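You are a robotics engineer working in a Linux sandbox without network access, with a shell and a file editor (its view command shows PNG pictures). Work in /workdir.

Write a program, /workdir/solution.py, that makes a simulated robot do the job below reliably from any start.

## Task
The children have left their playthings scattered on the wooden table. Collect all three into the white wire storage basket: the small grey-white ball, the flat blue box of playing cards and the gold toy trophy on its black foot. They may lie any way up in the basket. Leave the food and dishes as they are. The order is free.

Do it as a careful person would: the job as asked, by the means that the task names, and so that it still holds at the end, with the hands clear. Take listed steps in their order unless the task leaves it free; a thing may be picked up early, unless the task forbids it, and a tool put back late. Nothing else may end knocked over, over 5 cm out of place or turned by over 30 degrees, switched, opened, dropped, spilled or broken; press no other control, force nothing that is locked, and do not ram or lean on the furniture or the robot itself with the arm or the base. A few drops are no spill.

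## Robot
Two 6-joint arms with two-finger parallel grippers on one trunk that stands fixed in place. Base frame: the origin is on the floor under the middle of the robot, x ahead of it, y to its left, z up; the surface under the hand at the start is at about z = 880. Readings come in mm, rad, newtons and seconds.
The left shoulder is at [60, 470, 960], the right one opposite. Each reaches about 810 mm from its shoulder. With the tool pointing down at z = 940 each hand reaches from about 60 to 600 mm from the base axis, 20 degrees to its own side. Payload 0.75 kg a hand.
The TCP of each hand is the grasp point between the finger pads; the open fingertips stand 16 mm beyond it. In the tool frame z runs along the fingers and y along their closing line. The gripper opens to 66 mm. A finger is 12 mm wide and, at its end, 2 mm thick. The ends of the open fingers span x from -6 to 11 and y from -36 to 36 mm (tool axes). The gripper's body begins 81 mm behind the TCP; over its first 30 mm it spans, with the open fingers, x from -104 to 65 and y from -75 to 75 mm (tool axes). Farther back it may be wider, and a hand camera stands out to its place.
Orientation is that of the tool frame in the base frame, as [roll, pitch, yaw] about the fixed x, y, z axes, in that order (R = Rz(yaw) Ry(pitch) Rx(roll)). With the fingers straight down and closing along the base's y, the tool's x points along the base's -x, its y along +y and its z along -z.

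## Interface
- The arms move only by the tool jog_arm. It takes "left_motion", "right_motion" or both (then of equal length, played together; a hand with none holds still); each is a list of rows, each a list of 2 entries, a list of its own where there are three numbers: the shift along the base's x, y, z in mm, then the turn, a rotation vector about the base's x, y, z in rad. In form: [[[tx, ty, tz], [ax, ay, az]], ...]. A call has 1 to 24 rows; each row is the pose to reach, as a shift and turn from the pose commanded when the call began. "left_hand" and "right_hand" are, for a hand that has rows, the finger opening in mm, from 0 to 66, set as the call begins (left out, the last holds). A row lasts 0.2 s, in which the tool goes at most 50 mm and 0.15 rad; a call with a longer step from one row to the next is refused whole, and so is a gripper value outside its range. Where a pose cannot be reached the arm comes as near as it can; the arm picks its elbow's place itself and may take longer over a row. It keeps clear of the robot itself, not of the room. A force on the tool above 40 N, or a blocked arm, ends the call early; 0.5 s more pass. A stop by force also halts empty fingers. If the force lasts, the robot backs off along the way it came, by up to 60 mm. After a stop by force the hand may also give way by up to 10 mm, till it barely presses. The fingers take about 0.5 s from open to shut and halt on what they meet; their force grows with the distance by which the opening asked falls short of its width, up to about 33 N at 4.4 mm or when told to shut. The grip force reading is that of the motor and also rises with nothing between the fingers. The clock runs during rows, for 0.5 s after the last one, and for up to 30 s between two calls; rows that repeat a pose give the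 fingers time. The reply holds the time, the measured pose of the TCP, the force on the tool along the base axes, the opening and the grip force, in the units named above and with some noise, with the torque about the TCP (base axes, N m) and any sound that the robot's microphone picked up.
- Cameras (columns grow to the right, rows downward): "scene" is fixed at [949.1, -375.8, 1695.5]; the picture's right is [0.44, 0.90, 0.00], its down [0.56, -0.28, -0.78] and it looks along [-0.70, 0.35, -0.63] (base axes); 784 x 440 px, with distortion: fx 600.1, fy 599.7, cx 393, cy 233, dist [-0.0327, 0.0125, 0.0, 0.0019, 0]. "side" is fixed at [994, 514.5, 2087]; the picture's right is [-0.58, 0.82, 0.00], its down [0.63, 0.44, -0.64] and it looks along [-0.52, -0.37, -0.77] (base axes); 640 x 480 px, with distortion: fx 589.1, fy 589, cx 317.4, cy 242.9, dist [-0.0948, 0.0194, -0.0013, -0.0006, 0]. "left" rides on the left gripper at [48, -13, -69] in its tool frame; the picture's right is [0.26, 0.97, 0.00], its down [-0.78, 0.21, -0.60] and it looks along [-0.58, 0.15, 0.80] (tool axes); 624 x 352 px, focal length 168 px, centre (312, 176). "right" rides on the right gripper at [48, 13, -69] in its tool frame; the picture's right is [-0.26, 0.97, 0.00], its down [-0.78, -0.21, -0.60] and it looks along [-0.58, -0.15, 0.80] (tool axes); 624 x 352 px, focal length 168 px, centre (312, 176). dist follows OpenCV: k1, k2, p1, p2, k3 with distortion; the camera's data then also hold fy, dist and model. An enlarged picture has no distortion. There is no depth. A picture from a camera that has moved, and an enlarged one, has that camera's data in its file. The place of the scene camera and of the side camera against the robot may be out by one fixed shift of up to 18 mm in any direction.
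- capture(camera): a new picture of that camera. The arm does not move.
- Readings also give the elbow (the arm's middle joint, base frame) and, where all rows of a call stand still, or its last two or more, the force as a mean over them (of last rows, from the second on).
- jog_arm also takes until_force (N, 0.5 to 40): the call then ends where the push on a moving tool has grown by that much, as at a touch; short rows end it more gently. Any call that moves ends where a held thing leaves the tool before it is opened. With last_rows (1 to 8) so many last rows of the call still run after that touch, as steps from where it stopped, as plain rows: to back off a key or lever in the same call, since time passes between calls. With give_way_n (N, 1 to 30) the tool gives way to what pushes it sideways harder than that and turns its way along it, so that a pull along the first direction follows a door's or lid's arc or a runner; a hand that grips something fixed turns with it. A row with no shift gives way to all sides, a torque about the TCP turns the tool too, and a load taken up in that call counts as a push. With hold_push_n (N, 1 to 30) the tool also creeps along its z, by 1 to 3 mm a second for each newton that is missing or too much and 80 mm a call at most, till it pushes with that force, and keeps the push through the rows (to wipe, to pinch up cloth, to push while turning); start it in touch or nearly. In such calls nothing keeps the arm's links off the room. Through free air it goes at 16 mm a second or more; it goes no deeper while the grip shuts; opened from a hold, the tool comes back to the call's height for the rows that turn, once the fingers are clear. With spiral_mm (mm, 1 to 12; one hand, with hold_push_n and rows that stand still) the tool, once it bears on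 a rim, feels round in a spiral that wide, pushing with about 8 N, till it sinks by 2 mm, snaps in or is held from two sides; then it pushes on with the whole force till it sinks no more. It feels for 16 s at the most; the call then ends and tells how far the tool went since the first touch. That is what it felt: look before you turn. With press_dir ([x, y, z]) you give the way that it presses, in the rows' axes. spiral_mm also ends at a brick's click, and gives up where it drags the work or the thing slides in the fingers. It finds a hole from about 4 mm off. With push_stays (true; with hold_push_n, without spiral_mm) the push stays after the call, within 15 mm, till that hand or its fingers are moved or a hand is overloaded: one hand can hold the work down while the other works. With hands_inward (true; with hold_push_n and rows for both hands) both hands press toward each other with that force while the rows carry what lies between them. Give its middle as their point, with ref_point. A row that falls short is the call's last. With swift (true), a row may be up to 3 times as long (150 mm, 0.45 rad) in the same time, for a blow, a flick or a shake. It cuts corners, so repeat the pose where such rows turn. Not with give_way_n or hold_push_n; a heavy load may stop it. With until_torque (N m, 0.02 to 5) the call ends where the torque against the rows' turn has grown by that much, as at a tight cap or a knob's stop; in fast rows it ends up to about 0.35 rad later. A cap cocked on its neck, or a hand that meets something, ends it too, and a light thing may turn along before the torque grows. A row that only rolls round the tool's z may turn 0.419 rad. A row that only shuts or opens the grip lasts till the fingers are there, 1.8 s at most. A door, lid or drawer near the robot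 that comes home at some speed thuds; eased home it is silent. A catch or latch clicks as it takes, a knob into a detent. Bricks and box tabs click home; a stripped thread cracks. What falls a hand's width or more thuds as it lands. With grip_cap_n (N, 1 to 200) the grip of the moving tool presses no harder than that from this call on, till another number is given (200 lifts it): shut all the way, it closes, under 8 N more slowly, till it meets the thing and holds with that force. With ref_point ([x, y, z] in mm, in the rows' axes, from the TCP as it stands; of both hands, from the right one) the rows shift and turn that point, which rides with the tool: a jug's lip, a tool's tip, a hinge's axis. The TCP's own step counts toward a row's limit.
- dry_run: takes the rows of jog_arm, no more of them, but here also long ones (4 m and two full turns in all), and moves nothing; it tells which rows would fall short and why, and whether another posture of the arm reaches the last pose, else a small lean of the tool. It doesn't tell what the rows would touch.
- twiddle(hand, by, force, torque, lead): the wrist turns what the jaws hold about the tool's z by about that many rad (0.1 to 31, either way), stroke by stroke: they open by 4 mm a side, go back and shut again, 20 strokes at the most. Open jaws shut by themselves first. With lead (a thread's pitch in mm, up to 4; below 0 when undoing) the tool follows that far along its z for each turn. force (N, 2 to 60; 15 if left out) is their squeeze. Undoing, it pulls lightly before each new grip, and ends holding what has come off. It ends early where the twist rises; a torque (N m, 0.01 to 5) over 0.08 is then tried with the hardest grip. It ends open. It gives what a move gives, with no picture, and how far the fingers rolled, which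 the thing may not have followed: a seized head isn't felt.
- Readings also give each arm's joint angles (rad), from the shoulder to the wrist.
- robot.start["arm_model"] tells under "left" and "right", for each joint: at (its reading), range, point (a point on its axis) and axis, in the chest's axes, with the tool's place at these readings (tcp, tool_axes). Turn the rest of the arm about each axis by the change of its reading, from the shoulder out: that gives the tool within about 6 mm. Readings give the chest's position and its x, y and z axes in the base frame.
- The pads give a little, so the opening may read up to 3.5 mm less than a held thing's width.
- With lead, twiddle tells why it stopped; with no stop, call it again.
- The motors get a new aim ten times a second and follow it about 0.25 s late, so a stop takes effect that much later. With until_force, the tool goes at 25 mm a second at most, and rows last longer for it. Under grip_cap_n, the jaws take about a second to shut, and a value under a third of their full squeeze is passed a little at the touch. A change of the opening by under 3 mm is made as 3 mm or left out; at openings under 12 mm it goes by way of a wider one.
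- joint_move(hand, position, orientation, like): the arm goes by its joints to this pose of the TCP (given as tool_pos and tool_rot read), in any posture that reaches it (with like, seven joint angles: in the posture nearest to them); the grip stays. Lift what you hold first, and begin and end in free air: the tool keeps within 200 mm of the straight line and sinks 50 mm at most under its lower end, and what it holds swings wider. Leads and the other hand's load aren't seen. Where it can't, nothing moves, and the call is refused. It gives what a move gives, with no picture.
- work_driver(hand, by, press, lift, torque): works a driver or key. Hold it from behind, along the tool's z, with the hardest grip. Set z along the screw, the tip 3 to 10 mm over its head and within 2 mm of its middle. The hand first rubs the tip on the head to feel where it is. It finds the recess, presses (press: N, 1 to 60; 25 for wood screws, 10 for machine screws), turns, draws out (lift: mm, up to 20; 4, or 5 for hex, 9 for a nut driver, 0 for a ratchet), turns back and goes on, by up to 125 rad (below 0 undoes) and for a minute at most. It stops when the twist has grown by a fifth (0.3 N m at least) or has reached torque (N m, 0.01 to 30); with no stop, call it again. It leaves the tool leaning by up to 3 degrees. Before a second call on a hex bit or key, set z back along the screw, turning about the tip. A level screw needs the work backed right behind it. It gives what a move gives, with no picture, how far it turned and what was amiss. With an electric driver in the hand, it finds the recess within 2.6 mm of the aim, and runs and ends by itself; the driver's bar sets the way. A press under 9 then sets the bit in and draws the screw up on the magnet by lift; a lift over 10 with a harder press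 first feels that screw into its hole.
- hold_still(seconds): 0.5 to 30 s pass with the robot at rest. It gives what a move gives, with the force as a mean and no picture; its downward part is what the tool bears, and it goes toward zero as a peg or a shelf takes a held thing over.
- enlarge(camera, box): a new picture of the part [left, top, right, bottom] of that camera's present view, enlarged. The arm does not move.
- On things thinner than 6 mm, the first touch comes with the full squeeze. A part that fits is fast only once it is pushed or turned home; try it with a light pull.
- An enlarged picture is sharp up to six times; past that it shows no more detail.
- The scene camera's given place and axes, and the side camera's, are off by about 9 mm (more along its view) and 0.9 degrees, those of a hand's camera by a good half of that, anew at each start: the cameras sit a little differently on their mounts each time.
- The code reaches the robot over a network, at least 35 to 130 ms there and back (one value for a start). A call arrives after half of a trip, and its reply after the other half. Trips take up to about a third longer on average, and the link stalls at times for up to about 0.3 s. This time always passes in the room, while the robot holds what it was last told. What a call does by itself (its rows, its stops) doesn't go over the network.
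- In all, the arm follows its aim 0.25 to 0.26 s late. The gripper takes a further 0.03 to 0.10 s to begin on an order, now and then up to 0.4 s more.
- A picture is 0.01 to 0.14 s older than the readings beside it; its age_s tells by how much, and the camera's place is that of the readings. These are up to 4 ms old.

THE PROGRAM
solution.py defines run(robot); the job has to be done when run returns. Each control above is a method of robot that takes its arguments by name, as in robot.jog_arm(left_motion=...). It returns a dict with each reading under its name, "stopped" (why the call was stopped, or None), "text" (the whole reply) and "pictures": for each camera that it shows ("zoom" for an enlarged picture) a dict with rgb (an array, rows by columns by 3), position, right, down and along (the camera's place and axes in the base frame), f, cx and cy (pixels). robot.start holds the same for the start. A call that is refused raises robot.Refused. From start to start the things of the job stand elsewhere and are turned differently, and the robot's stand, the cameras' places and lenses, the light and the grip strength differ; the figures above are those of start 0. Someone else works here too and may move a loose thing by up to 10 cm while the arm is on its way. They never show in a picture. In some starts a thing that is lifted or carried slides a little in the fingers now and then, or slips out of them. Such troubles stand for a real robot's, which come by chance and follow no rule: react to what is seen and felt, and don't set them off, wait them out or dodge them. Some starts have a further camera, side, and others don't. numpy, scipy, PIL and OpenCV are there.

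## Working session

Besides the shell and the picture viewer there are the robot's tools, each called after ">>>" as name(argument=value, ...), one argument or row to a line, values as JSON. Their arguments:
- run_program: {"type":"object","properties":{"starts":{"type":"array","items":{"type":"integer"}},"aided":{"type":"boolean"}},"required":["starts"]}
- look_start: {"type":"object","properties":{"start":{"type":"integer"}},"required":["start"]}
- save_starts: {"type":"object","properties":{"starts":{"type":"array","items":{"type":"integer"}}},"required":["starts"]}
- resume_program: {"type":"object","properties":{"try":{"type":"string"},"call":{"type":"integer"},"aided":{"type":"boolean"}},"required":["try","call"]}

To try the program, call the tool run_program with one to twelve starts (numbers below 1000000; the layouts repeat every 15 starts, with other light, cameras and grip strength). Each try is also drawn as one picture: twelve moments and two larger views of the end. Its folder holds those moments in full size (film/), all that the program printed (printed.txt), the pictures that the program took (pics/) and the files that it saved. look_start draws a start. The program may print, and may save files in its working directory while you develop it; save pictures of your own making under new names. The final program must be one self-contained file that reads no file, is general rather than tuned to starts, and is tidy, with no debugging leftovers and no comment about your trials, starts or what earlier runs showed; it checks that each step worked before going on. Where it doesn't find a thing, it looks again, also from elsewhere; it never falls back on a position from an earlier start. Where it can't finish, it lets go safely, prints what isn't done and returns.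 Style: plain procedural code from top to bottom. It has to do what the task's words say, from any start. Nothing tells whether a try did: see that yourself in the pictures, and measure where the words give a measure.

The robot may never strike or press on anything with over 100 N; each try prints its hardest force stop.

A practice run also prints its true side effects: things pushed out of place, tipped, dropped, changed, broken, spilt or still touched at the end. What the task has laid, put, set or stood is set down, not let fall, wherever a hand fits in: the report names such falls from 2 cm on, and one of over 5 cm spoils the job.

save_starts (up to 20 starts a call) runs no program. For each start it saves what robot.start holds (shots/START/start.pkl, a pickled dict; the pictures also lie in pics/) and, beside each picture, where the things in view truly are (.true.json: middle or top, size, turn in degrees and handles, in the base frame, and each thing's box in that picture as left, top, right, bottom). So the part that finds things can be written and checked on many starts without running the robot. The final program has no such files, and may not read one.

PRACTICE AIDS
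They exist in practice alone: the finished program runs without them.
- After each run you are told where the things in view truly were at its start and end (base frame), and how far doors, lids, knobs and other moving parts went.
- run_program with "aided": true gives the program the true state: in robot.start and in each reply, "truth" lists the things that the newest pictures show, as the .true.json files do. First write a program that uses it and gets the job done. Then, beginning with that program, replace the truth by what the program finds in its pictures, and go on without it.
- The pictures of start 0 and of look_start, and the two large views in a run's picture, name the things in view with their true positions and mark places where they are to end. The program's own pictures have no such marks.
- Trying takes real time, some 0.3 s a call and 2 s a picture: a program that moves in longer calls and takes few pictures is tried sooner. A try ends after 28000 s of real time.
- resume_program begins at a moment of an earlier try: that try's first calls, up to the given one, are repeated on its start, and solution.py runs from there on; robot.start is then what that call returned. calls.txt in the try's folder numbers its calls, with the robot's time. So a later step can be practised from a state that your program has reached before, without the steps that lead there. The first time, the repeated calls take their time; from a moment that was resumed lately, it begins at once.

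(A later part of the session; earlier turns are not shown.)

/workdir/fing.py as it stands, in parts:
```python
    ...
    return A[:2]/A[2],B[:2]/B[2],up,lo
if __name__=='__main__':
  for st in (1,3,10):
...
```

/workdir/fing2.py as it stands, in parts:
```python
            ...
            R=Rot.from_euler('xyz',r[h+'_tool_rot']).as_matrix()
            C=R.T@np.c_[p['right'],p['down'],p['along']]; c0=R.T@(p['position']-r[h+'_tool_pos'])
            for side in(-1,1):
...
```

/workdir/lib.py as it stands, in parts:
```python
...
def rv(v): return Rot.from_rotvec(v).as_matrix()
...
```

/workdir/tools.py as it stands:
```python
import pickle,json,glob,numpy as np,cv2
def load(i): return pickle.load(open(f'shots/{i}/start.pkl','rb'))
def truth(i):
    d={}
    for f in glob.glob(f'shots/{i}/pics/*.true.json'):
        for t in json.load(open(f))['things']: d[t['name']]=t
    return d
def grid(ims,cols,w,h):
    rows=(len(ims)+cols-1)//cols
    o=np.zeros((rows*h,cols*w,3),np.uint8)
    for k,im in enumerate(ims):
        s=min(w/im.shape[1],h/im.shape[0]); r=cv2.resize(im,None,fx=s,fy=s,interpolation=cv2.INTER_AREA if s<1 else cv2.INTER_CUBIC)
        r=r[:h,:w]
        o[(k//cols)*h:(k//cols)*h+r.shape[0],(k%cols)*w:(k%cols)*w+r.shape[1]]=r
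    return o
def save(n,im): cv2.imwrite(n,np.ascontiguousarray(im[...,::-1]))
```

>>> run_program(
  starts=[2,4],
  aided=true,
)

```text
start 2: the program ran to its end; ended at 66 s after 105 calls; force stops 0; side effects: none; picture: runs/004_start2/film.png
truly, at the start (base frame, mm): dryer ball middle [358.0, -269.0, 911.0], turned 68.0 degrees; freezer basket middle [405.0, 50.0, 965.0], turned -180.0 degrees; playing card box middle [362.0, 332.0, 890.0], turned -64.0 degrees; trophy middle [428.0, 481.0, 955.0], turned 152.0 degrees; kitchen scale tare button middle [604.0, -525.0, 899.0], slid to -0.0 (shut 0.0, open 2.0)
truly, at the end (base frame, mm): dryer ball middle [358.0, -269.0, 911.0], turned 68.0 degrees; freezer basket middle [405.0, 50.0, 965.0], turned -180.0 degrees; playing card box middle [362.0, 332.0, 890.0], turned -64.0 degrees; trophy middle [428.0, 481.0, 955.0], turned 152.0 degrees; coffee cup middle [600.0, 390.0, 928.0], turned 90.0 degrees; kitchen scale tare button middle [604.0, -525.0, 899.0], slid to -0.0 (shut 0.0, open 2.0); table spoon middle [640.0, 480.0, 882.0], turned 95.0 degrees; red mug middle [598.0, 263.0, 926.0], turned -90.0 degrees
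truly, parts that move: kitchen scale tare button slides from 0 (shut) to 2 (open) mm: -0 at the start, -0 to -0 on the way, -0 at the end
-0.44  0.22  0.43  0.62  1.01 -0.31] [-1.72  2.75 -4.13] [-0.13 -0.28 -0.46] None
left [-0.23 -0.38  0.71  0.92  0.16 -0.67] [-4.03  0.82 -0.98] [ 0.39 -0.51 -0.42] None
left [-0.46  0.77 -0.64  0.76  0.68 -0.57] [ 1.42 -0.01 -1.58] [ 0.21 -0.42  0.  ] None
left [-0.42 -0.41 -0.3   0.76  0.66 -0.43] [-2.3   1.97  4.95] [ 0.35 -0.5  -0.51] None
right [-0.25 -0.08  0.82  0.14 -0.23  0.4 ] [ 0.32 -2.26 -4.07] [-0.11  0.57  0.19] None
right [-0.49  1.21 -0.55  0.55  0.42 -0.13] [ 4.09  0.01 -5.8 ] [0.49 0.26 0.21] None
right [-0.41  0.13  0.61  0.59  0.24  0.01] [-0.54 -2.06 -3.41] [ 0.38  0.28 -0.53] None
right [-0.51 -0.14  1.11  0.76 -0.41 -0.73] [ 0.43 -1.81 -3.84] [ 0.61  0.29 -0.47] None
right [-0.46  1.05  0.21  0.61 -0.02 -0.49] [ 3.7   1.34 -9.07] [ 0.61 -0.14 -0.08] None
right [-0.48 -0.42  1.59  0.65 -0.71 -0.77] [ 0.18 -2.19 -4.01] [ 0.49  0.2  -0.66] None
right [-0.3   1.71 -0.6   0.48 -0.2  -0.35] [ 5.12  4.41 -8.84] [0.23 0.28 0.06] None
right [-0.04  1.56 -0.16  0.25  0.3  -0.06] [ 2.15  2.58 -9.99] [ 0.07  0.43 -0.27] None
right [-0.34  1.14  1.    0.19 -0.39 -0.38] [  2.73   0.58 -13.23] [ 0.37  0.08 -0.07] None
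right [-0.13  1.39 -0.13  0.08  0.17 -0.44] [ 2.58  2.69 -9.14] [ 0.69  0.43 -0.2 ] None
right [ 0.3   0.66  0.19 -0.11  0.25 -0.06] [-0.73  1.63 -5.62] [ 0.12  0.41 -0.83] None
right [ 0.4   1.1   0.03 -0.17 -0.25  0.08] [ 1.02  4.76 -7.83] [-0.    0.29  0.19] None
right [-0.03 -0.06  0.91 -0.21 -0.33  0.07] [ 0.1  -1.52 -4.35] [ 0.26  0.14 -0.6 ] None
right [-0.12  0.87 -0.24 -0.07 -0.14 -0.03] [ 2.18  2.02 -5.71] [ 0.47  0.2  -0.31] None
right [-0.12 -0.02  0.33  0.1   0.11  0.01] [-0.11 -1.97 -2.18] [ 0.25  0.62 -0.04] None
right [-0.13  1.88  0.74 -0.07 -0.35  0.04] [  2.84   4.43 -21.73] [ 0.67 -0.05  0.24] None
right [ 0.28  2.31 -0.44 -0.33  0.04  0.3 ] [  1.72   7.72 -17.36] [ 0.28  0.09 -0.51] None
right [-0.19  1.89 -0.36 -0.05  0.32 -0.08] [  3.64   3.36 -14.94] [ 0.26  0.5  -0.31] None
right [-0.05  0.12  0.76  0.35 -0.43  0.19] [-0.79  1.01 -4.36] [ 0.64  0.   -0.27] None
right [-0.47  2.23 -0.28  0.63  0.3  -0.05] [  5.46   3.62 -15.5 ] [ 0.43 -0.   -0.37] None
right [ 0.07  1.59  0.92  0.4  -0.42  0.11] [  2.03   4.31 -16.64] [ 0.04  0.51 -0.63] None
right [-0.3   1.7  -0.29  0.5   0.09 -0.58] [  3.38   3.17 -10.76] [ 0.46  0.23 -0.22] None
right [-0.09  1.63 -0.15  0.27 -0.12 -0.23] [  2.47   4.11 -10.42] [ 0.77 -0.13 -0.48] None
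right [ 0.17 -0.   -0.02  0.18 -0.13 -0.11] [-1.08  0.89 -0.02] [-0.01  0.59  0.41] None

start 4: the program ran to its end; ended at 71 s after 105 calls; force stops 0; side effects: none; picture: runs/004_start4/film.png
truly, at the start (base frame, mm): dryer ball middle [345.0, -416.0, 911.0], turned -79.0 degrees; freezer basket middle [369.0, -41.0, 965.0], turned 9.0 degrees; playing card box middle [322.0, 262.0, 890.0], turned -108.0 degrees; trophy middle [452.0, 333.0, 955.0], turned -44.0 degrees; coffee cup middle [600.0, 340.0, 928.0], turned 90.0 degrees; kitchen scale tare button middle [604.0, -575.0, 899.0], slid to -0.0 (shut 0.0, open 2.0); table spoon middle [640.0, 430.0, 882.0], turned 95.0 degrees; used plate middle [640.0, 560.0, 891.0], turned 90.0 degrees; mixing bowl middle [630.0, -300.0, 918.0], turned 90.0 degrees
truly, at the end (base frame, mm): dryer ball middle [345.0, -416.0, 911.0], turned -79.0 degrees; freezer basket middle [369.0, -41.0, 965.0], turned 9.0 degrees; playing card box middle [322.0, 262.0, 890.0], turned -108.0 degrees; trophy middle [452.0, 333.0, 955.0], turned -44.0 degrees; coffee cup middle [600.0, 340.0, 928.0], turned 90.0 degrees; kitchen scale tare button middle [604.0, -575.0, 899.0], slid to -0.0 (shut 0.0, open 2.0); table spoon middle [640.0, 430.0, 882.0], turned 95.0 degrees; used plate middle [640.0, 560.0, 891.0], turned 90.0 degrees; mixing bowl middle [630.0, -300.0, 918.0], turned 90.0 degrees
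truly, parts that move: kitchen scale tare button slides from 0 (shut) to 2 (open) mm: -0 at the start, -0 to -0 on the way, -0 at the end
 None
left [ 0.3   1.1  -0.16 -0.04 -0.07  0.29] [-0.07 -3.48 -6.43] [ 0.14 -0.5  -1.  ] None
left [-0.11  1.08  0.64  0.24 -0.18  0.41] [  3.17  -1.96 -11.27] [-0.08 -0.57 -0.12] None
left [-0.5   1.28  0.45  0.63  0.12 -0.36] [  4.34  -1.31 -11.38] [ 0.11 -0.19 -0.27] None
left [-0.22 -0.35  0.96  0.49 -0.3  -0.26] [-1.11  1.19 -2.14] [ 0.17 -0.25  0.2 ] None
right [-0.06 -0.67  1.28 -0.04 -0.05  0.27] [-2.88 -4.38 -3.31] [ 0.42  0.46 -0.12] None
right [ 0.23 -0.49  1.35  0.12 -0.43  0.27] [-4.04 -1.47 -4.2 ] [ 0.46  0.47 -0.36] None
right [-0.18  0.51  0.64  0.32 -0.45 -0.26] [ 1.05  0.89 -7.42] [0.28 0.4  0.2 ] None
right [ 0.06  1.25 -0.02  0.26 -0.   -0.29] [ 2.34  3.74 -7.85] [0.07 0.25 0.07] None
right [ 0.17  1.02  0.11  0.11 -0.32 -0.14] [ 2.06  3.58 -7.54] [0.21 0.34 0.89] None
right [-0.29  0.76  0.9   0.28 -0.46 -0.53] [  2.12   1.2  -10.07] [ 0.51 -0.09 -0.01] None
right [-0.11 -0.13  0.96  0.45 -0.29 -0.21] [-1.92 -0.85 -3.78] [ 0.48  0.2  -0.41] None
right [ 0.08  0.06  0.59  0.26 -0.29 -0.11] [-1.6   0.2  -3.29] [ 0.44  0.66 -0.31] None
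right [-0.24 -0.08  0.88  0.41 -0.28 -0.32] [-0.3  -1.34 -3.7 ] [ 0.03  0.12 -0.45] None
right [-0.27  1.59  0.8   0.77 -0.61  0.32] [  4.11   5.05 -14.05] [ 0.21  0.61 -0.16] None
right [-0.26  1.68 -0.54  0.49  0.41 -0.11] [ 3.67  3.81 -7.82] [ 0.31  0.32 -0.31] None
right [ 0.15 -0.35  0.88  0.38 -0.22  0.03] [-3.25 -0.31 -1.39] [ 0.39  0.55 -0.55] None
right [ 0.24  1.23 -0.12 -0.02  0.   -0.25] [ 2.56  3.47 -6.98] [ 0.32  0.58 -0.05] None
right [-0.24  0.85  0.04  0.35  0.15 -0.25] [ 2.29  0.95 -5.22] [ 0.14  0.58 -0.39] None
right [ 0.32  1.01  0.48 -0.06 -0.32  0.25] [ 1.91  3.67 -9.07] [0.18 0.14 0.05] None
right [ 0.21  0.97 -0.19 -0.04  0.05  0.01] [ 1.77  2.88 -4.23] [ 0.21  0.25 -0.2 ] None
right [ 0.11  0.58  0.71 -0.17 -0.25 -0.02] [ 0.94  0.65 -7.68] [0.26 0.52 0.01] None
right [ 0.47  1.14 -0.32 -0.32  0.19  0.43] [ 1.63  3.57 -4.78] [ 0.14  0.29 -0.08] None
right [ 0.19 -0.8   2.25 -0.2  -1.46  0.72] [-1.02 -0.16 -4.74] [ 0.19  0.42 -0.25] None
right [ 0.33 -0.38  1.35 -0.16 -0.64  0.48] [-2.2   0.43 -3.53] [ 0.2   0.23 -0.37] None
right [ 0.49 -0.66  1.92 -0.28 -1.21  0.62] [-2.49  1.4  -3.88] [ 0.15  0.3  -0.31] None
right [-0.    1.65  0.06 -0.09  0.1   0.26] [  2.26   2.42 -12.82] [ 0.25  0.43 -0.56] None
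right [-0.07  1.14  0.36  0.17  0.02 -0.22] [  0.83   1.44 -11.13] [ 0.16  0.   -0.08] None
right [ 0.29  1.03  1.57 -0.04 -0.72  0.12] [ -1.29   1.53 -16.87] [ 0.14  0.4  -0.4 ] None
```

```bash
cd /workdir && python3 -c "
from tools import *
L=pickle.load(open('runs/004_start2/log.pkl','rb'))
P=[x for x in L if x[0]=='pic']
ims=[x[3]['pictures'][x[1]]['rgb'] for x in P[::6]]
save('tmp/a.png',grid(ims[:6],2,936,528))
"
```

```text
(no output)
```

View /workdir/tmp/a.png

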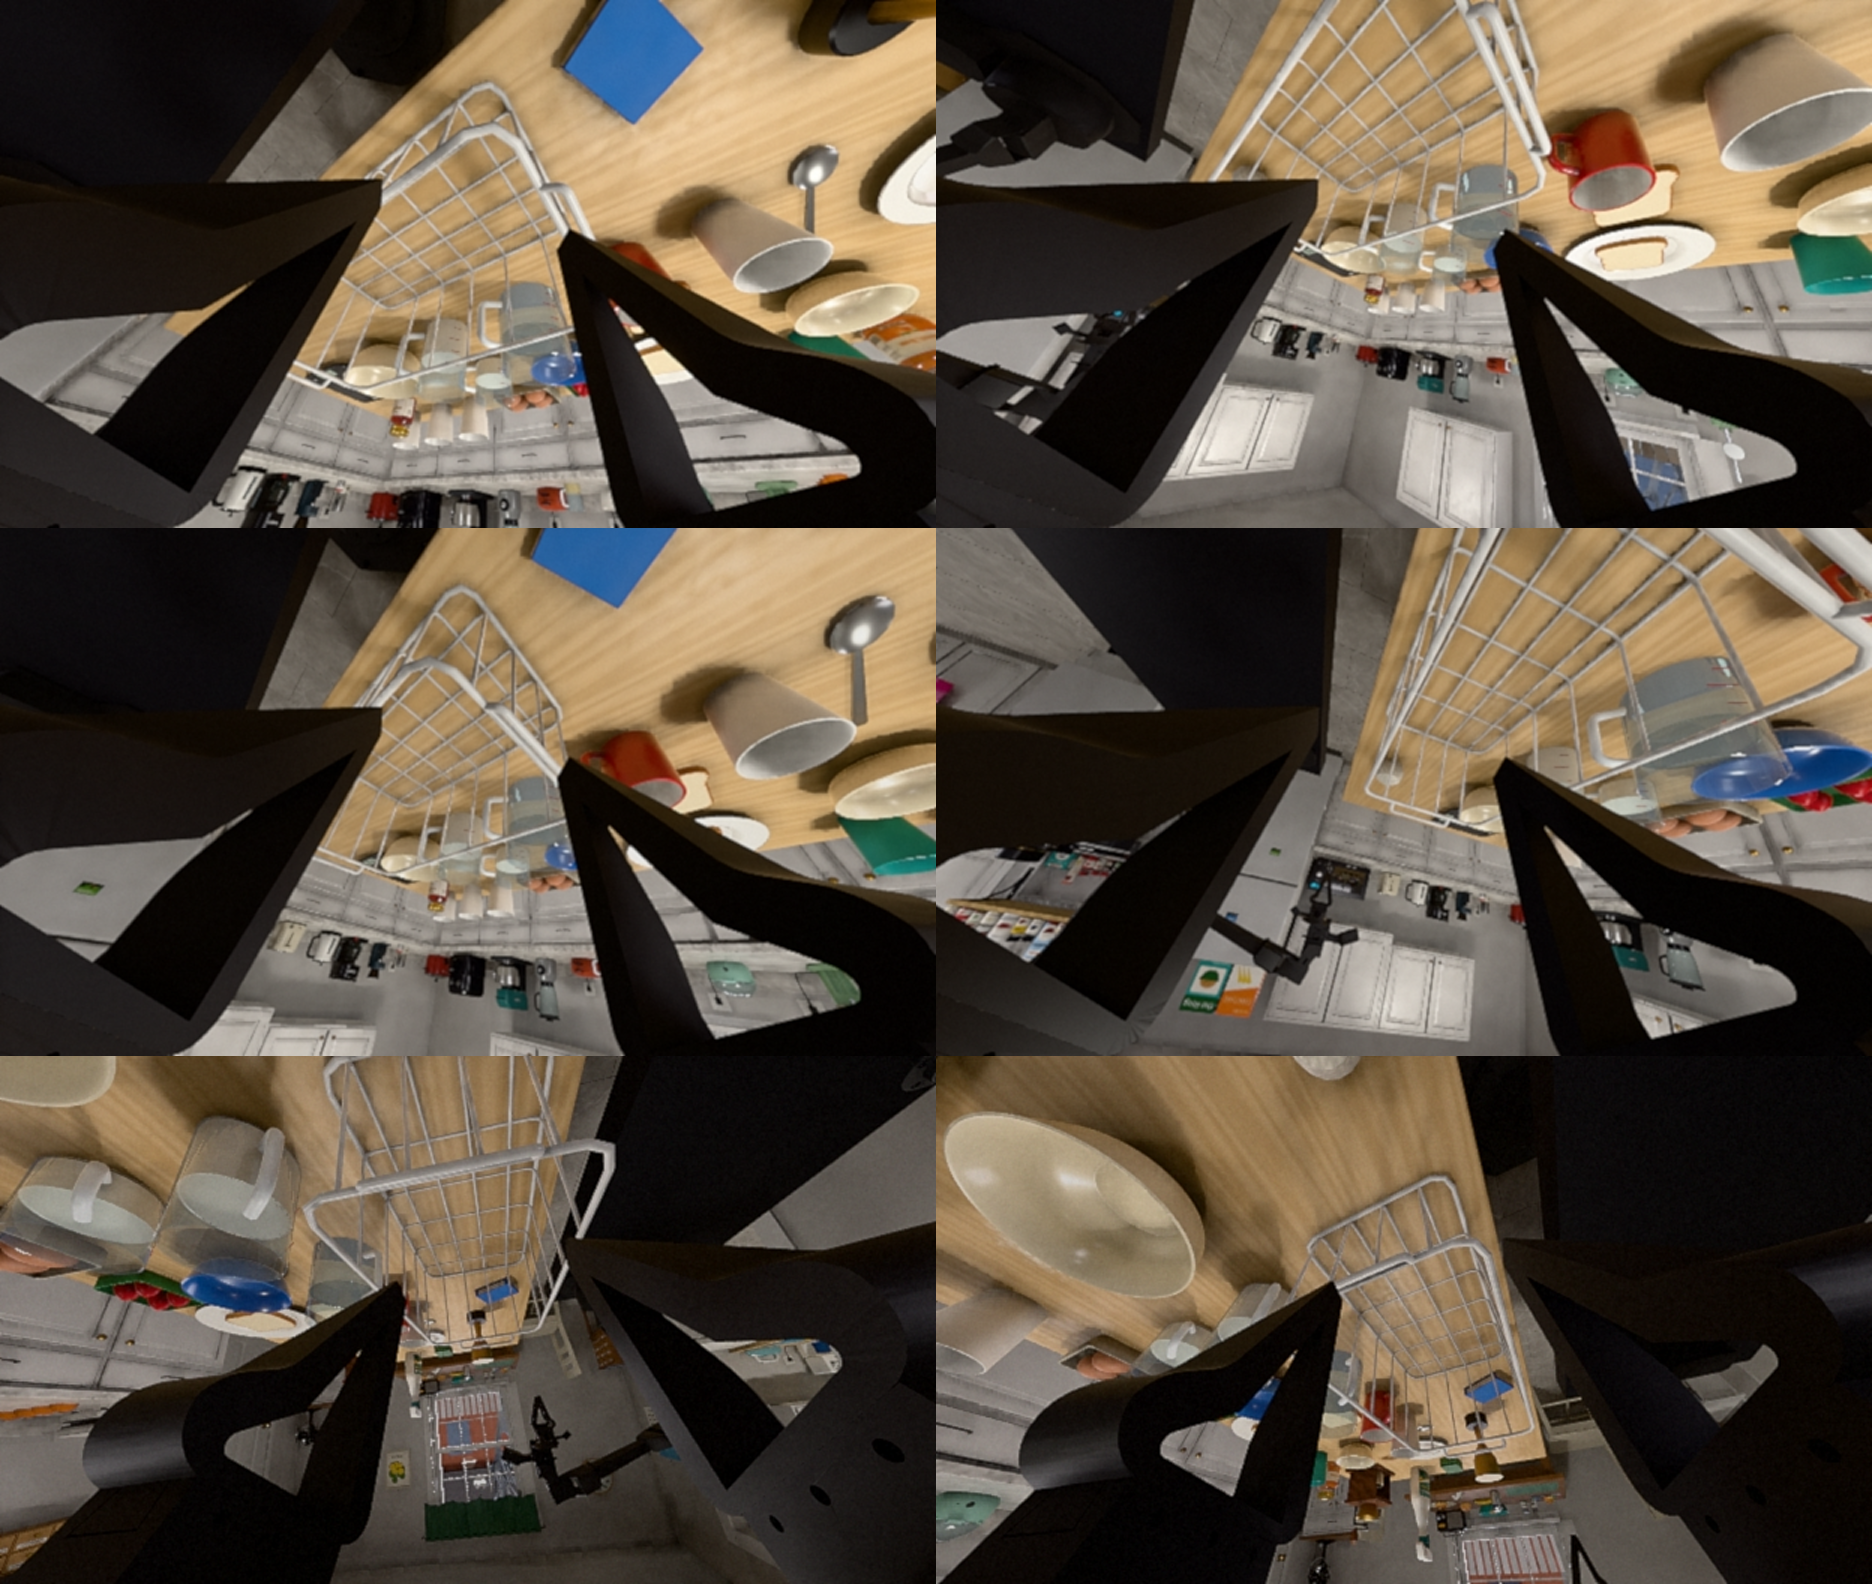

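```bash
cd /workdir && cat > bfit.py <<'E'
from tools import *
from lib import *
from scipy import ndimage as ndi
from scipy.optimize import least_squares
def proj(p,X):
    v=(X-p['position'])@np.c_[p['right'],p['down'],p['along']]; z=v[...,2]; x=v[...,0]/z; y=v[...,1]/z
    if 'dist' in p:
        k1,k2,p1,p2,k3=p['dist']; r=x*x+y*y; g=1+r*(k1+r*(k2+r*k3))
        x,y=x*g+2*p1*x*y+p2*(r+2*x*x),y*g+p1*(r+2*y*y)+2*p2*x*y
    return np.stack([x*p['f']+p['cx']-.5,y*p.get('fy',p['f'])+p['cy']-.5],-1),z
names='at bt ht ab bb hb s_t s_b t_t t_b wb_x wb_y zf zl ha hw hh'.split()
P0=np.array([177,99,153,160,86,4,57,55,52,50,158,84,6,9,193,55,167.])
def model(P):
    at,bt,ht,ab,bb,hb,st,sb,tt,tb,wx,wy,zf,zl,ha,hw,hh=P; S=[]
    for s in(-1,1):
        S+=[([-at+25,s*bt,ht],[at-25,s*bt,ht],3.5,24),([s*at,-bt+25,ht],[s*at,bt-25,ht],3.5,12)]
        S+=[([-ab+25,s*bb,hb],[ab-25,s*bb,hb],3,24),([s*ab,-bb+25,hb],[s*ab,bb-25,hb],3,12)]
        S+=[([s*ha,-hw+12,hh],[s*ha,hw-12,hh],3,8)]
        for k in np.arange(6)-2.5: S+=[([k*sb,s*wy,25],[k*st,s*bt,ht-10],2,8)]
        for k in(-1,0,1): S+=[([s*wx,k*tb,25],[s*at,k*tt,ht-10],2,8)]
    for k in np.arange(6)-2.5: S+=[([k*sb,-70,zf],[k*sb,70,zf],2,10)]
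    for k in(-1,0,1): S+=[([-140,k*tb,zl],[140,k*tb,zl],2,20)]
    X=np.concatenate([np.linspace(a,b,n) for a,b,r,n in S]); D=np.concatenate([np.tile((np.subtract(b,a))/np.linalg.norm(np.subtract(b,a)),(n,1)) for a,b,r,n in S]); r=np.concatenate([[r]*n for a,b,r,n in S])
    return X,D,r
def place(X,T): return X@rv(T[:3]).T+T[3:]
def meas(p,g,P,T,span):
    X,D,r=model(P); u,z=proj(p,place(X,T)); t=proj(p,place(X+D,T))[0]-u; n=np.c_[-t[:,1],t[:,0]]/np.linalg.norm(t,axis=1)[:,None]
    s=np.arange(-span,span+.01,0.25); d=(r*p['f']/z+1.5)[:,None]
    def at(o): q=u[:,None]+o[...,None]*n[:,None]; return ndi.map_coordinates(g,[q[...,1],q[...,0]],order=1,cval=np.nan)
    o=s[None]+0*d; resp=np.nan_to_num(at(o)-np.maximum(at(o-d),at(o+d)))
    j=(resp*(1-0.3*(s/span)**2)).argmax(1); return u+s[j][:,None]*n,n,resp[np.arange(len(j)),j]>0.06
if __name__=='__main__':
    V=[]
    for i in range(20):
        s=load(i); t=truth(i)['freezer basket']
        for c in('scene','side'):
            p=s['pictures'][c]; g=cv2.GaussianBlur(np.log(p['rgb'][...,2].astype(np.float32)+25),(0,0),0.6)
            T=np.r_[0,0,np.radians((t['yaw']+90)%180),t['centre'][:2],880.]
            u,_=proj(p,place(model(P0)[0],T)); ridge=np.clip(g-cv2.medianBlur(g,5),0,0.2); ridge=cv2.GaussianBlur(ridge,(0,0),1.5)
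            sh=np.stack(np.meshgrid(np.arange(-25,26),np.arange(-25,26)),-1).reshape(-1,1,2); q=u+sh
            b=sh[ndi.map_coordinates(ridge,[q[...,1],q[...,0]],order=0).sum(1).argmax(),0]
            T[3:]+=(b[0]*p['right']+b[1]*p['down'])*_.mean()/p['f']; V.append([p,g,T,i,c])
    P=P0.copy()
    for it,span in enumerate((6,5,4,3,3,2,2)):
        M=[]
        for v in V:
            p,g,T=v[:3]; q,n,ok=meas(p,g,P,T,span); X=model(P)[0]
            v[2]=least_squares(lambda T:((proj(p,place(X,T))[0]-q)*n).sum(1)[ok],T,loss='cauchy',f_scale=0.7,x_scale=[.01]*3+[1]*3).x
            M.append(meas(p,g,P,v[2],span))
        def f(x):
            X=model(x[:len(P)])[0]
            return np.concatenate([((proj(v[0],place(X,v[2]+x[len(P)+6*k:len(P)+6*k+6]))[0]-q)*n).sum(1)[ok] for k,(v,(q,n,ok)) in enumerate(zip(V,M))]+[[100*(x[1]-99.5),100*(x[5]-3.5)]])
        s=least_squares(f,np.r_[P,np.zeros(6*len(V))],loss='cauchy',f_scale=0.7,x_scale='jac',max_nfev=6); P=s.x[:len(P)]
        for k,v in enumerate(V): v[2]=v[2]+s.x[len(P)+6*k:len(P)+6*k+6]
        print(dict(zip(names,P.round(1).tolist())),np.median(np.abs(s.fun)).round(2))
    ims=[]
    for v in V[:4]:
        u=proj(v[0],place(model(P)[0],v[2]))[0]; lo=np.maximum(u.min(0)-20,0).astype(int); hi=(u.max(0)+20).astype(int)
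        im=cv2.resize(v[0]['rgb'][lo[1]:hi[1],lo[0]:hi[0]],None,fx=3,fy=3,interpolation=cv2.INTER_CUBIC)
        for q in u: cv2.circle(im,tuple(((q-lo+.5)*3).astype(int)),2,(255,0,0),-1)
        ims.append(im)
    save('tmp/a.png',grid(ims,2,700,600))
E
time python3 bfit.py
```

```text
{'at': 177.0, 'bt': 99.0, 'ht': 153.0, 'ab': 160.0, 'bb': 86.0, 'hb': 4.0, 's_t': 57.0, 's_b': 55.0, 't_t': 52.0, 't_b': 50.0, 'wb_x': 158.0, 'wb_y': 84.0, 'zf': 6.0, 'zl': 9.0, 'ha': 193.0, 'hw': 55.0, 'hh': 167.0} 1.75
{'at': 177.0, 'bt': 99.0, 'ht': 153.0, 'ab': 160.0, 'bb': 86.0, 'hb': 4.0, 's_t': 57.0, 's_b': 55.0, 't_t': 52.0, 't_b': 50.0, 'wb_x': 158.0, 'wb_y': 84.0, 'zf': 6.0, 'zl': 9.0, 'ha': 193.0, 'hw': 55.0, 'hh': 167.0} 1.5
{'at': 177.0, 'bt': 99.0, 'ht': 153.0, 'ab': 160.0, 'bb': 86.0, 'hb': 4.0, 's_t': 57.0, 's_b': 55.0, 't_t': 52.0, 't_b': 50.0, 'wb_x': 158.0, 'wb_y': 84.0, 'zf': 6.0, 'zl': 9.0, 'ha': 193.0, 'hw': 55.0, 'hh': 167.0} 1.25
{'at': 177.0, 'bt': 99.0, 'ht': 153.0, 'ab': 160.0, 'bb': 86.0, 'hb': 4.0, 's_t': 57.0, 's_b': 55.0, 't_t': 52.0, 't_b': 50.0, 'wb_x': 158.0, 'wb_y': 84.0, 'zf': 6.0, 'zl': 9.0, 'ha': 193.0, 'hw': 55.0, 'hh': 167.0} 1.0
{'at': 177.0, 'bt': 99.0, 'ht': 153.0, 'ab': 160.0, 'bb': 86.0, 'hb': 4.0, 's_t': 57.0, 's_b': 55.0, 't_t': 52.0, 't_b': 50.0, 'wb_x': 158.0, 'wb_y': 84.0, 'zf': 6.0, 'zl': 9.0, 'ha': 193.0, 'hw': 55.0, 'hh': 167.0} 1.0
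{'at': 177.0, 'bt': 99.0, 'ht': 153.0, 'ab': 160.0, 'bb': 86.0, 'hb': 4.0, 's_t': 57.0, 's_b': 55.0, 't_t': 52.0, 't_b': 50.0, 'wb_x': 158.0, 'wb_y': 84.0, 'zf': 6.0, 'zl': 9.0, 'ha': 193.0, 'hw': 55.0, 'hh': 167.0} 0.75
{'at': 177.0, 'bt': 99.0, 'ht': 153.0, 'ab': 160.0, 'bb': 86.0, 'hb': 4.0, 's_t': 57.0, 's_b': 55.0, 't_t': 52.0, 't_b': 50.0, 'wb_x': 158.0, 'wb_y': 84.0, 'zf': 6.0, 'zl': 9.0, 'ha': 193.0, 'hw': 55.0, 'hh': 167.0} 0.75
real	0m18.958s
user	0m20.575s
sys	0m0.776s
```

View /workdir/tmp/a.png

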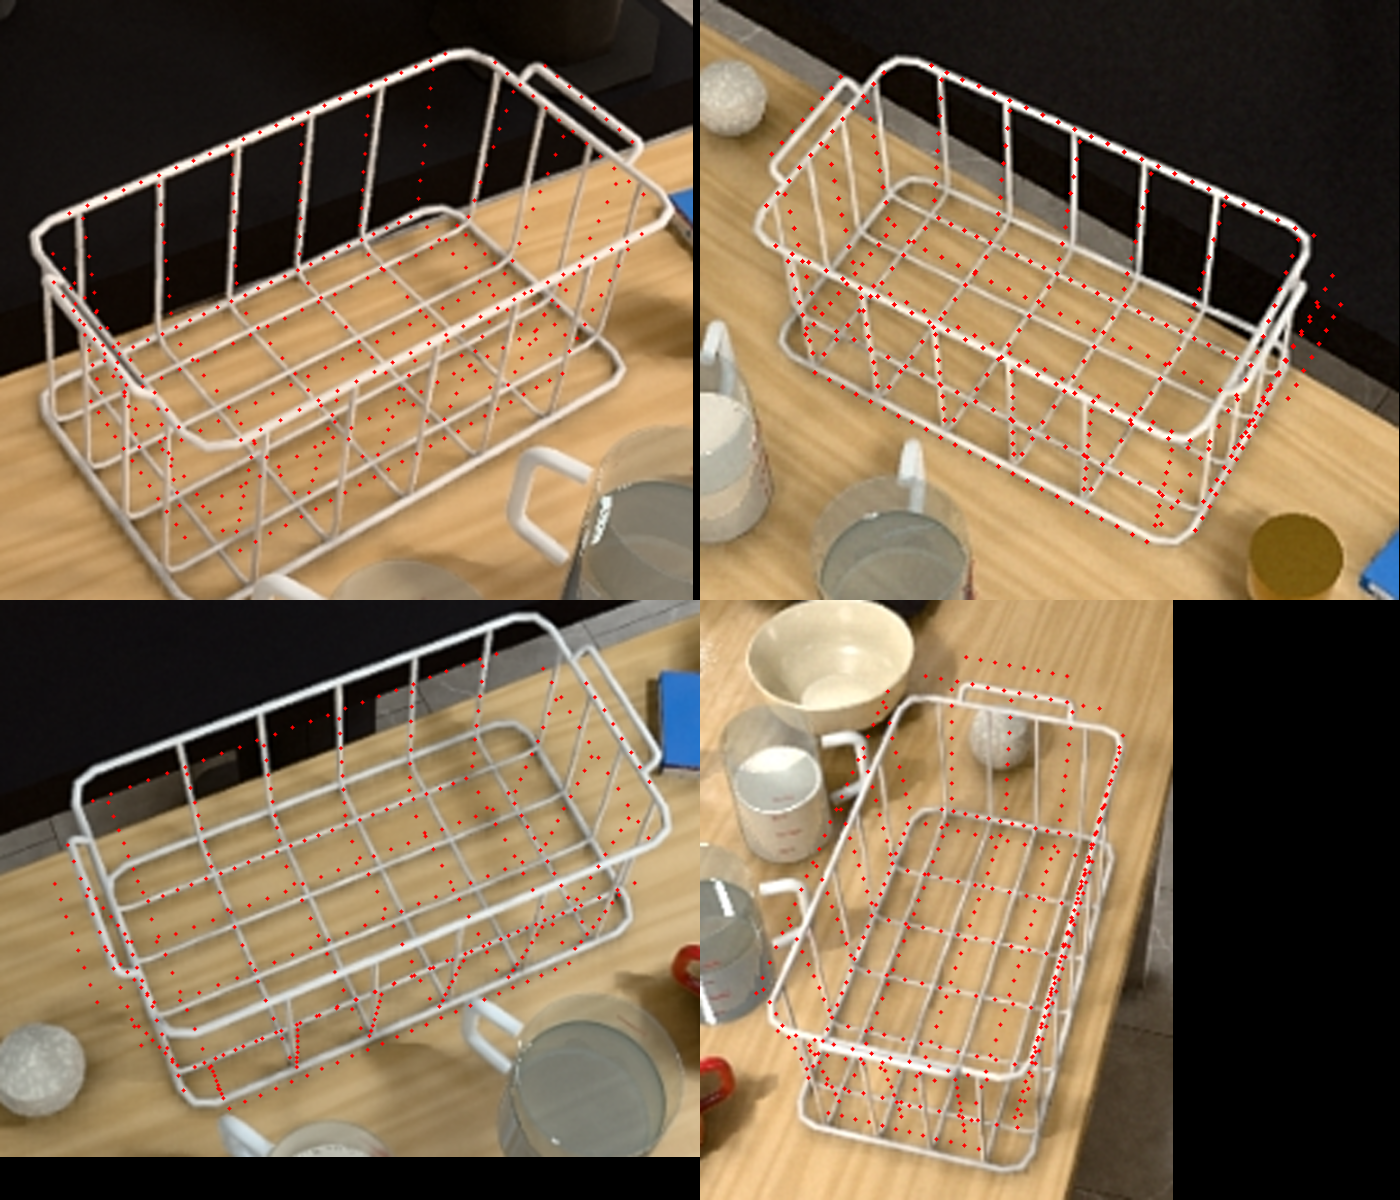

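```bash
cd /workdir && python3 - <<'E'
s=open('bfit.py').read()
s=s.replace("np.arange(6)-2.5","np.arange(5)-2.").replace("P0=np.array([177,99,153,160,86,4,57,55,52,50,158,84,6,9,193,55,167.])","P0=np.array([176,99,160,165,90,4,58,56,48,45,163,88,6,9,193,50,167.])")
a=s.index("        s=least_squares(f,np.r_[P"); b=s.index("        for k,v in enumerate(V): v[2]=v[2]+")
s=s[:a]+'''        x=np.r_[P,np.zeros(6*len(V))]; e=f(x); eps=np.r_[[.01]*len(P),([1e-5]*3+[.01]*3)*len(V)]
        J=np.stack([(f(x+np.eye(len(x))[k]*eps[k])-e)/eps[k] for k in range(len(x))],1); dx=0*x
        for _ in range(8):
            w=1/(1+((e+J@dx)/0.7)**2); w[-2:]=1; dx=-np.linalg.solve(J.T@(J*w[:,None])+1e-6*np.eye(len(x)),J.T@(w*e))
        class s: pass
        s.x=x+dx; s.fun=e+J@dx; P=s.x[:len(P)]
'''+s[b:]
s=s.replace("(6,5,4,3,3,2,2)","(6,6,5,5,4,3,3,2,2)")
open('bfit.py','w').write(s)
E
time python3 bfit.py | tail -3
```

```text
{'at': 176.2, 'bt': 99.5, 'ht': 167.0, 'ab': 166.4, 'bb': 84.2, 'hb': 3.5, 's_t': 58.3, 's_b': 58.4, 't_t': 45.7, 't_b': 45.9, 'wb_x': 173.2, 'wb_y': 96.0, 'zf': 18.1, 'zl': -8.2, 'ha': 193.1, 'hw': -56.6, 'hh': 170.0} 0.52
{'at': 176.2, 'bt': 99.5, 'ht': 167.6, 'ab': 166.8, 'bb': 84.2, 'hb': 3.5, 's_t': 58.3, 's_b': 58.5, 't_t': 45.7, 't_b': 45.9, 'wb_x': 173.3, 'wb_y': 96.0, 'zf': 18.5, 'zl': -8.1, 'ha': 193.5, 'hw': -51.6, 'hh': 170.3} 0.49
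{'at': 176.2, 'bt': 99.5, 'ht': 168.1, 'ab': 167.1, 'bb': 84.2, 'hb': 3.5, 's_t': 58.4, 's_b': 58.6, 't_t': 45.7, 't_b': 46.0, 'wb_x': 173.4, 'wb_y': 96.1, 'zf': 18.8, 'zl': -8.2, 'ha': 193.8, 'hw': -59.6, 'hh': 170.4} 0.49
real	0m21.012s
user	0m23.549s
sys	0m0.260s
```

View /workdir/tmp/a.png

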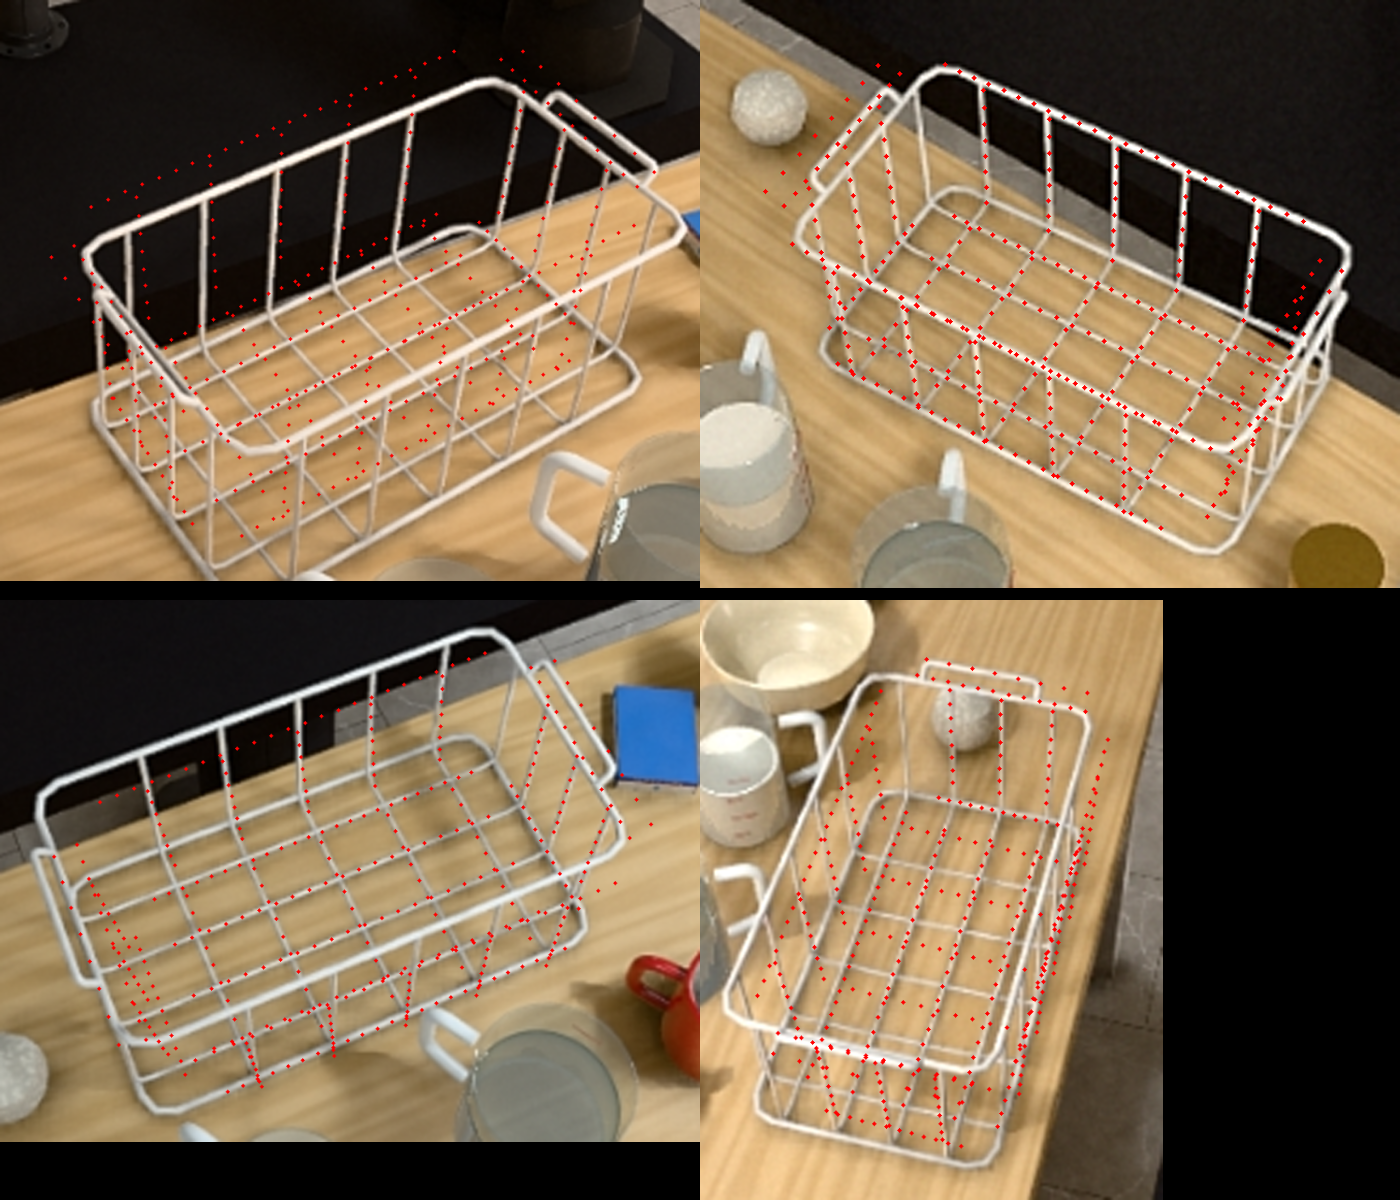

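```bash
cd /workdir && sed -i 's/for k in(-1,0,1)/for k in np.arange(4)-1.5/g; s/P0=np.array(.*/P0=np.array([176,99.5,166,170,93,4,58,58,40,40,170,93,8,8,193,50,167.])/; s/100\*(x\[5\]-3.5)\]/100*(x[5]-3.5),100*(x[15]-50)]/; s/w\[-2:\]=1/w[-3:]=1/' bfit.py && time python3 bfit.py | tail -2
```

```text
{'at': 159.7, 'bt': 99.5, 'ht': 151.3, 'ab': 159.2, 'bb': 99.7, 'hb': 3.5, 's_t': 59.7, 's_b': 59.6, 't_t': 45.0, 't_b': 44.7, 'wb_x': 159.7, 'wb_y': 99.2, 'zf': -0.9, 'zl': 2.8, 'ha': 198.7, 'hw': 50.0, 'hh': 150.9} 0.29
{'at': 159.4, 'bt': 99.5, 'ht': 151.3, 'ab': 159.3, 'bb': 99.7, 'hb': 3.5, 's_t': 59.7, 's_b': 59.6, 't_t': 44.8, 't_b': 44.7, 'wb_x': 159.8, 'wb_y': 99.3, 'zf': -1.0, 'zl': 2.8, 'ha': 199.0, 'hw': 50.0, 'hh': 150.6} 0.27
real	0m20.362s
user	0m23.067s
sys	0m0.212s
```

View /workdir/tmp/a.png

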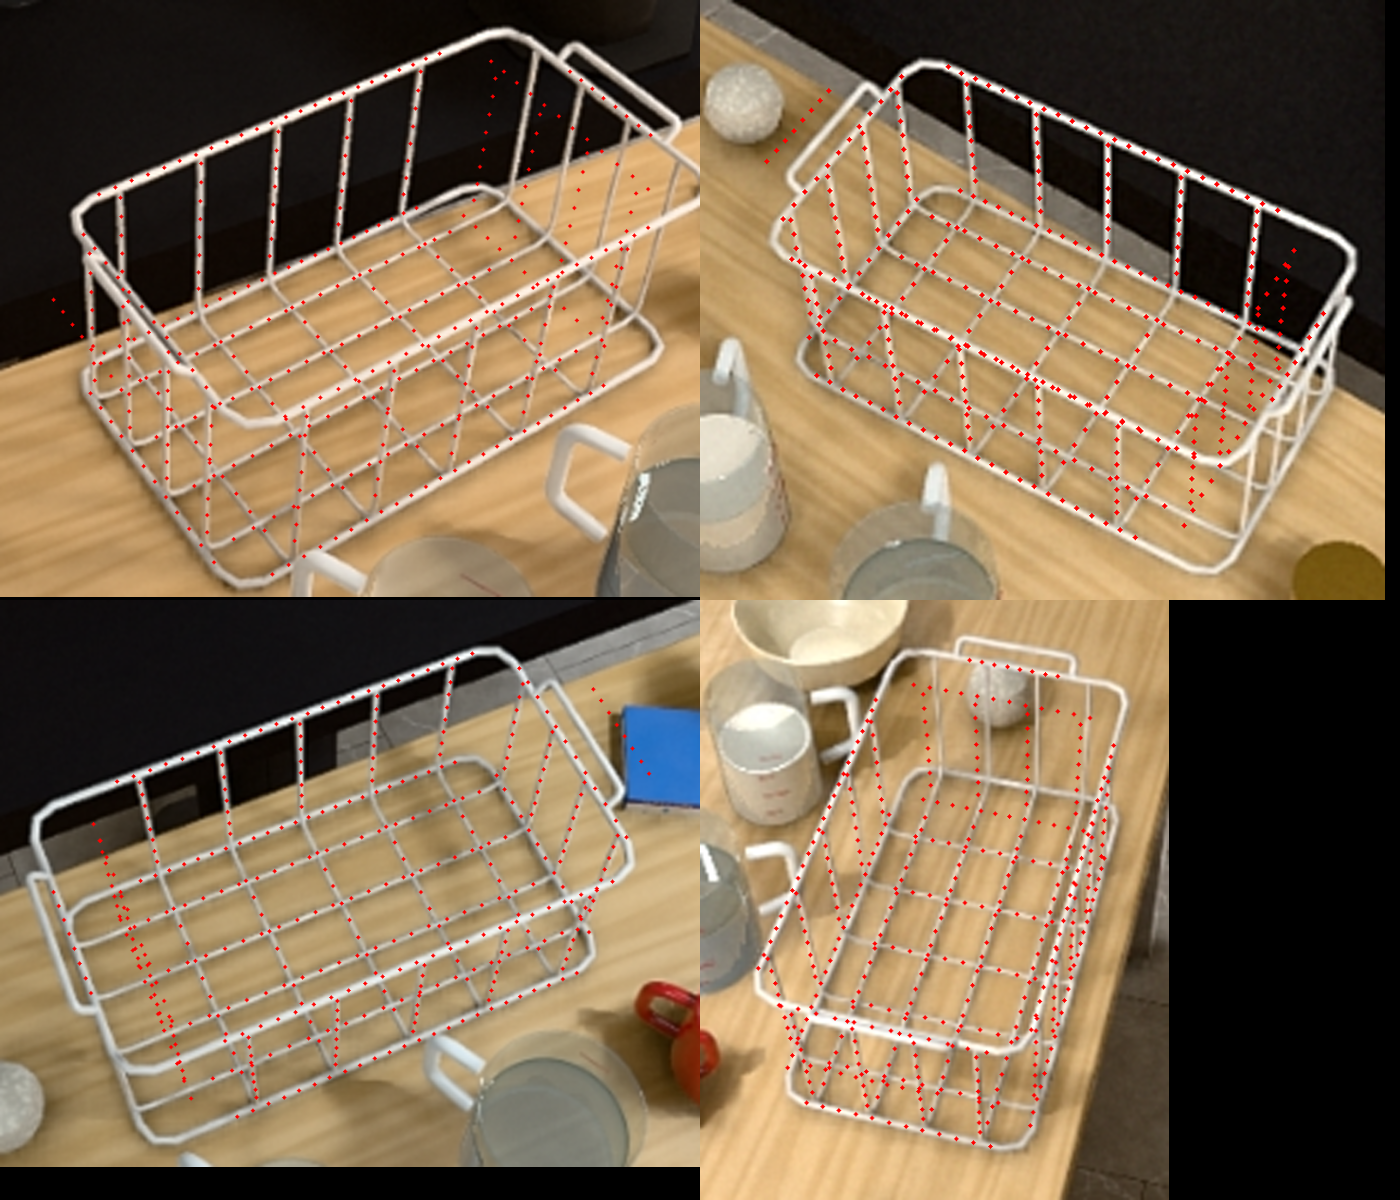

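```bash
cd /workdir && python3 - <<'E'
s=open('bfit.py').read()
s=s.replace("ha hw hh'","ha hw hh ou ov'").replace("ha,hw,hh=P","ha,hw,hh,ou,ov=P")
s=s.replace("k*sb","k*sb+ou").replace("k*st","k*st+ou").replace("k*tb","k*tb+ov").replace("k*tt","k*tt+ov")
import re
s=re.sub(r"P0=np.array\(.*","P0=np.array([180,99.5,155,180,99.5,3.5,60,60,45,45,180,99.5,0,3,193,50,167.,-20,0])",s)
s=s.replace("(t['yaw']+90)%180","(t['yaw']+90)")
open('bfit.py','w').write(s)
E
time python3 bfit.py | tail -2
```

```text
{'at': 178.8, 'bt': 99.5, 'ht': 151.5, 'ab': 179.0, 'bb': 99.5, 'hb': 3.5, 's_t': 59.7, 's_b': 59.6, 't_t': 44.9, 't_b': 44.7, 'wb_x': 179.0, 'wb_y': 99.6, 'zf': -1.0, 'zl': 3.6, 'ha': 190.4, 'hw': 50.0, 'hh': 164.2, 'ou': -19.8, 'ov': 2.5} 0.25
{'at': 178.8, 'bt': 99.5, 'ht': 151.5, 'ab': 179.0, 'bb': 99.5, 'hb': 3.5, 's_t': 59.7, 's_b': 59.6, 't_t': 44.9, 't_b': 44.7, 'wb_x': 179.0, 'wb_y': 99.6, 'zf': -1.0, 'zl': 3.6, 'ha': 190.4, 'hw': 50.0, 'hh': 164.3, 'ou': -19.8, 'ov': 2.5} 0.25
real	0m20.833s
user	0m23.380s
sys	0m0.468s
```

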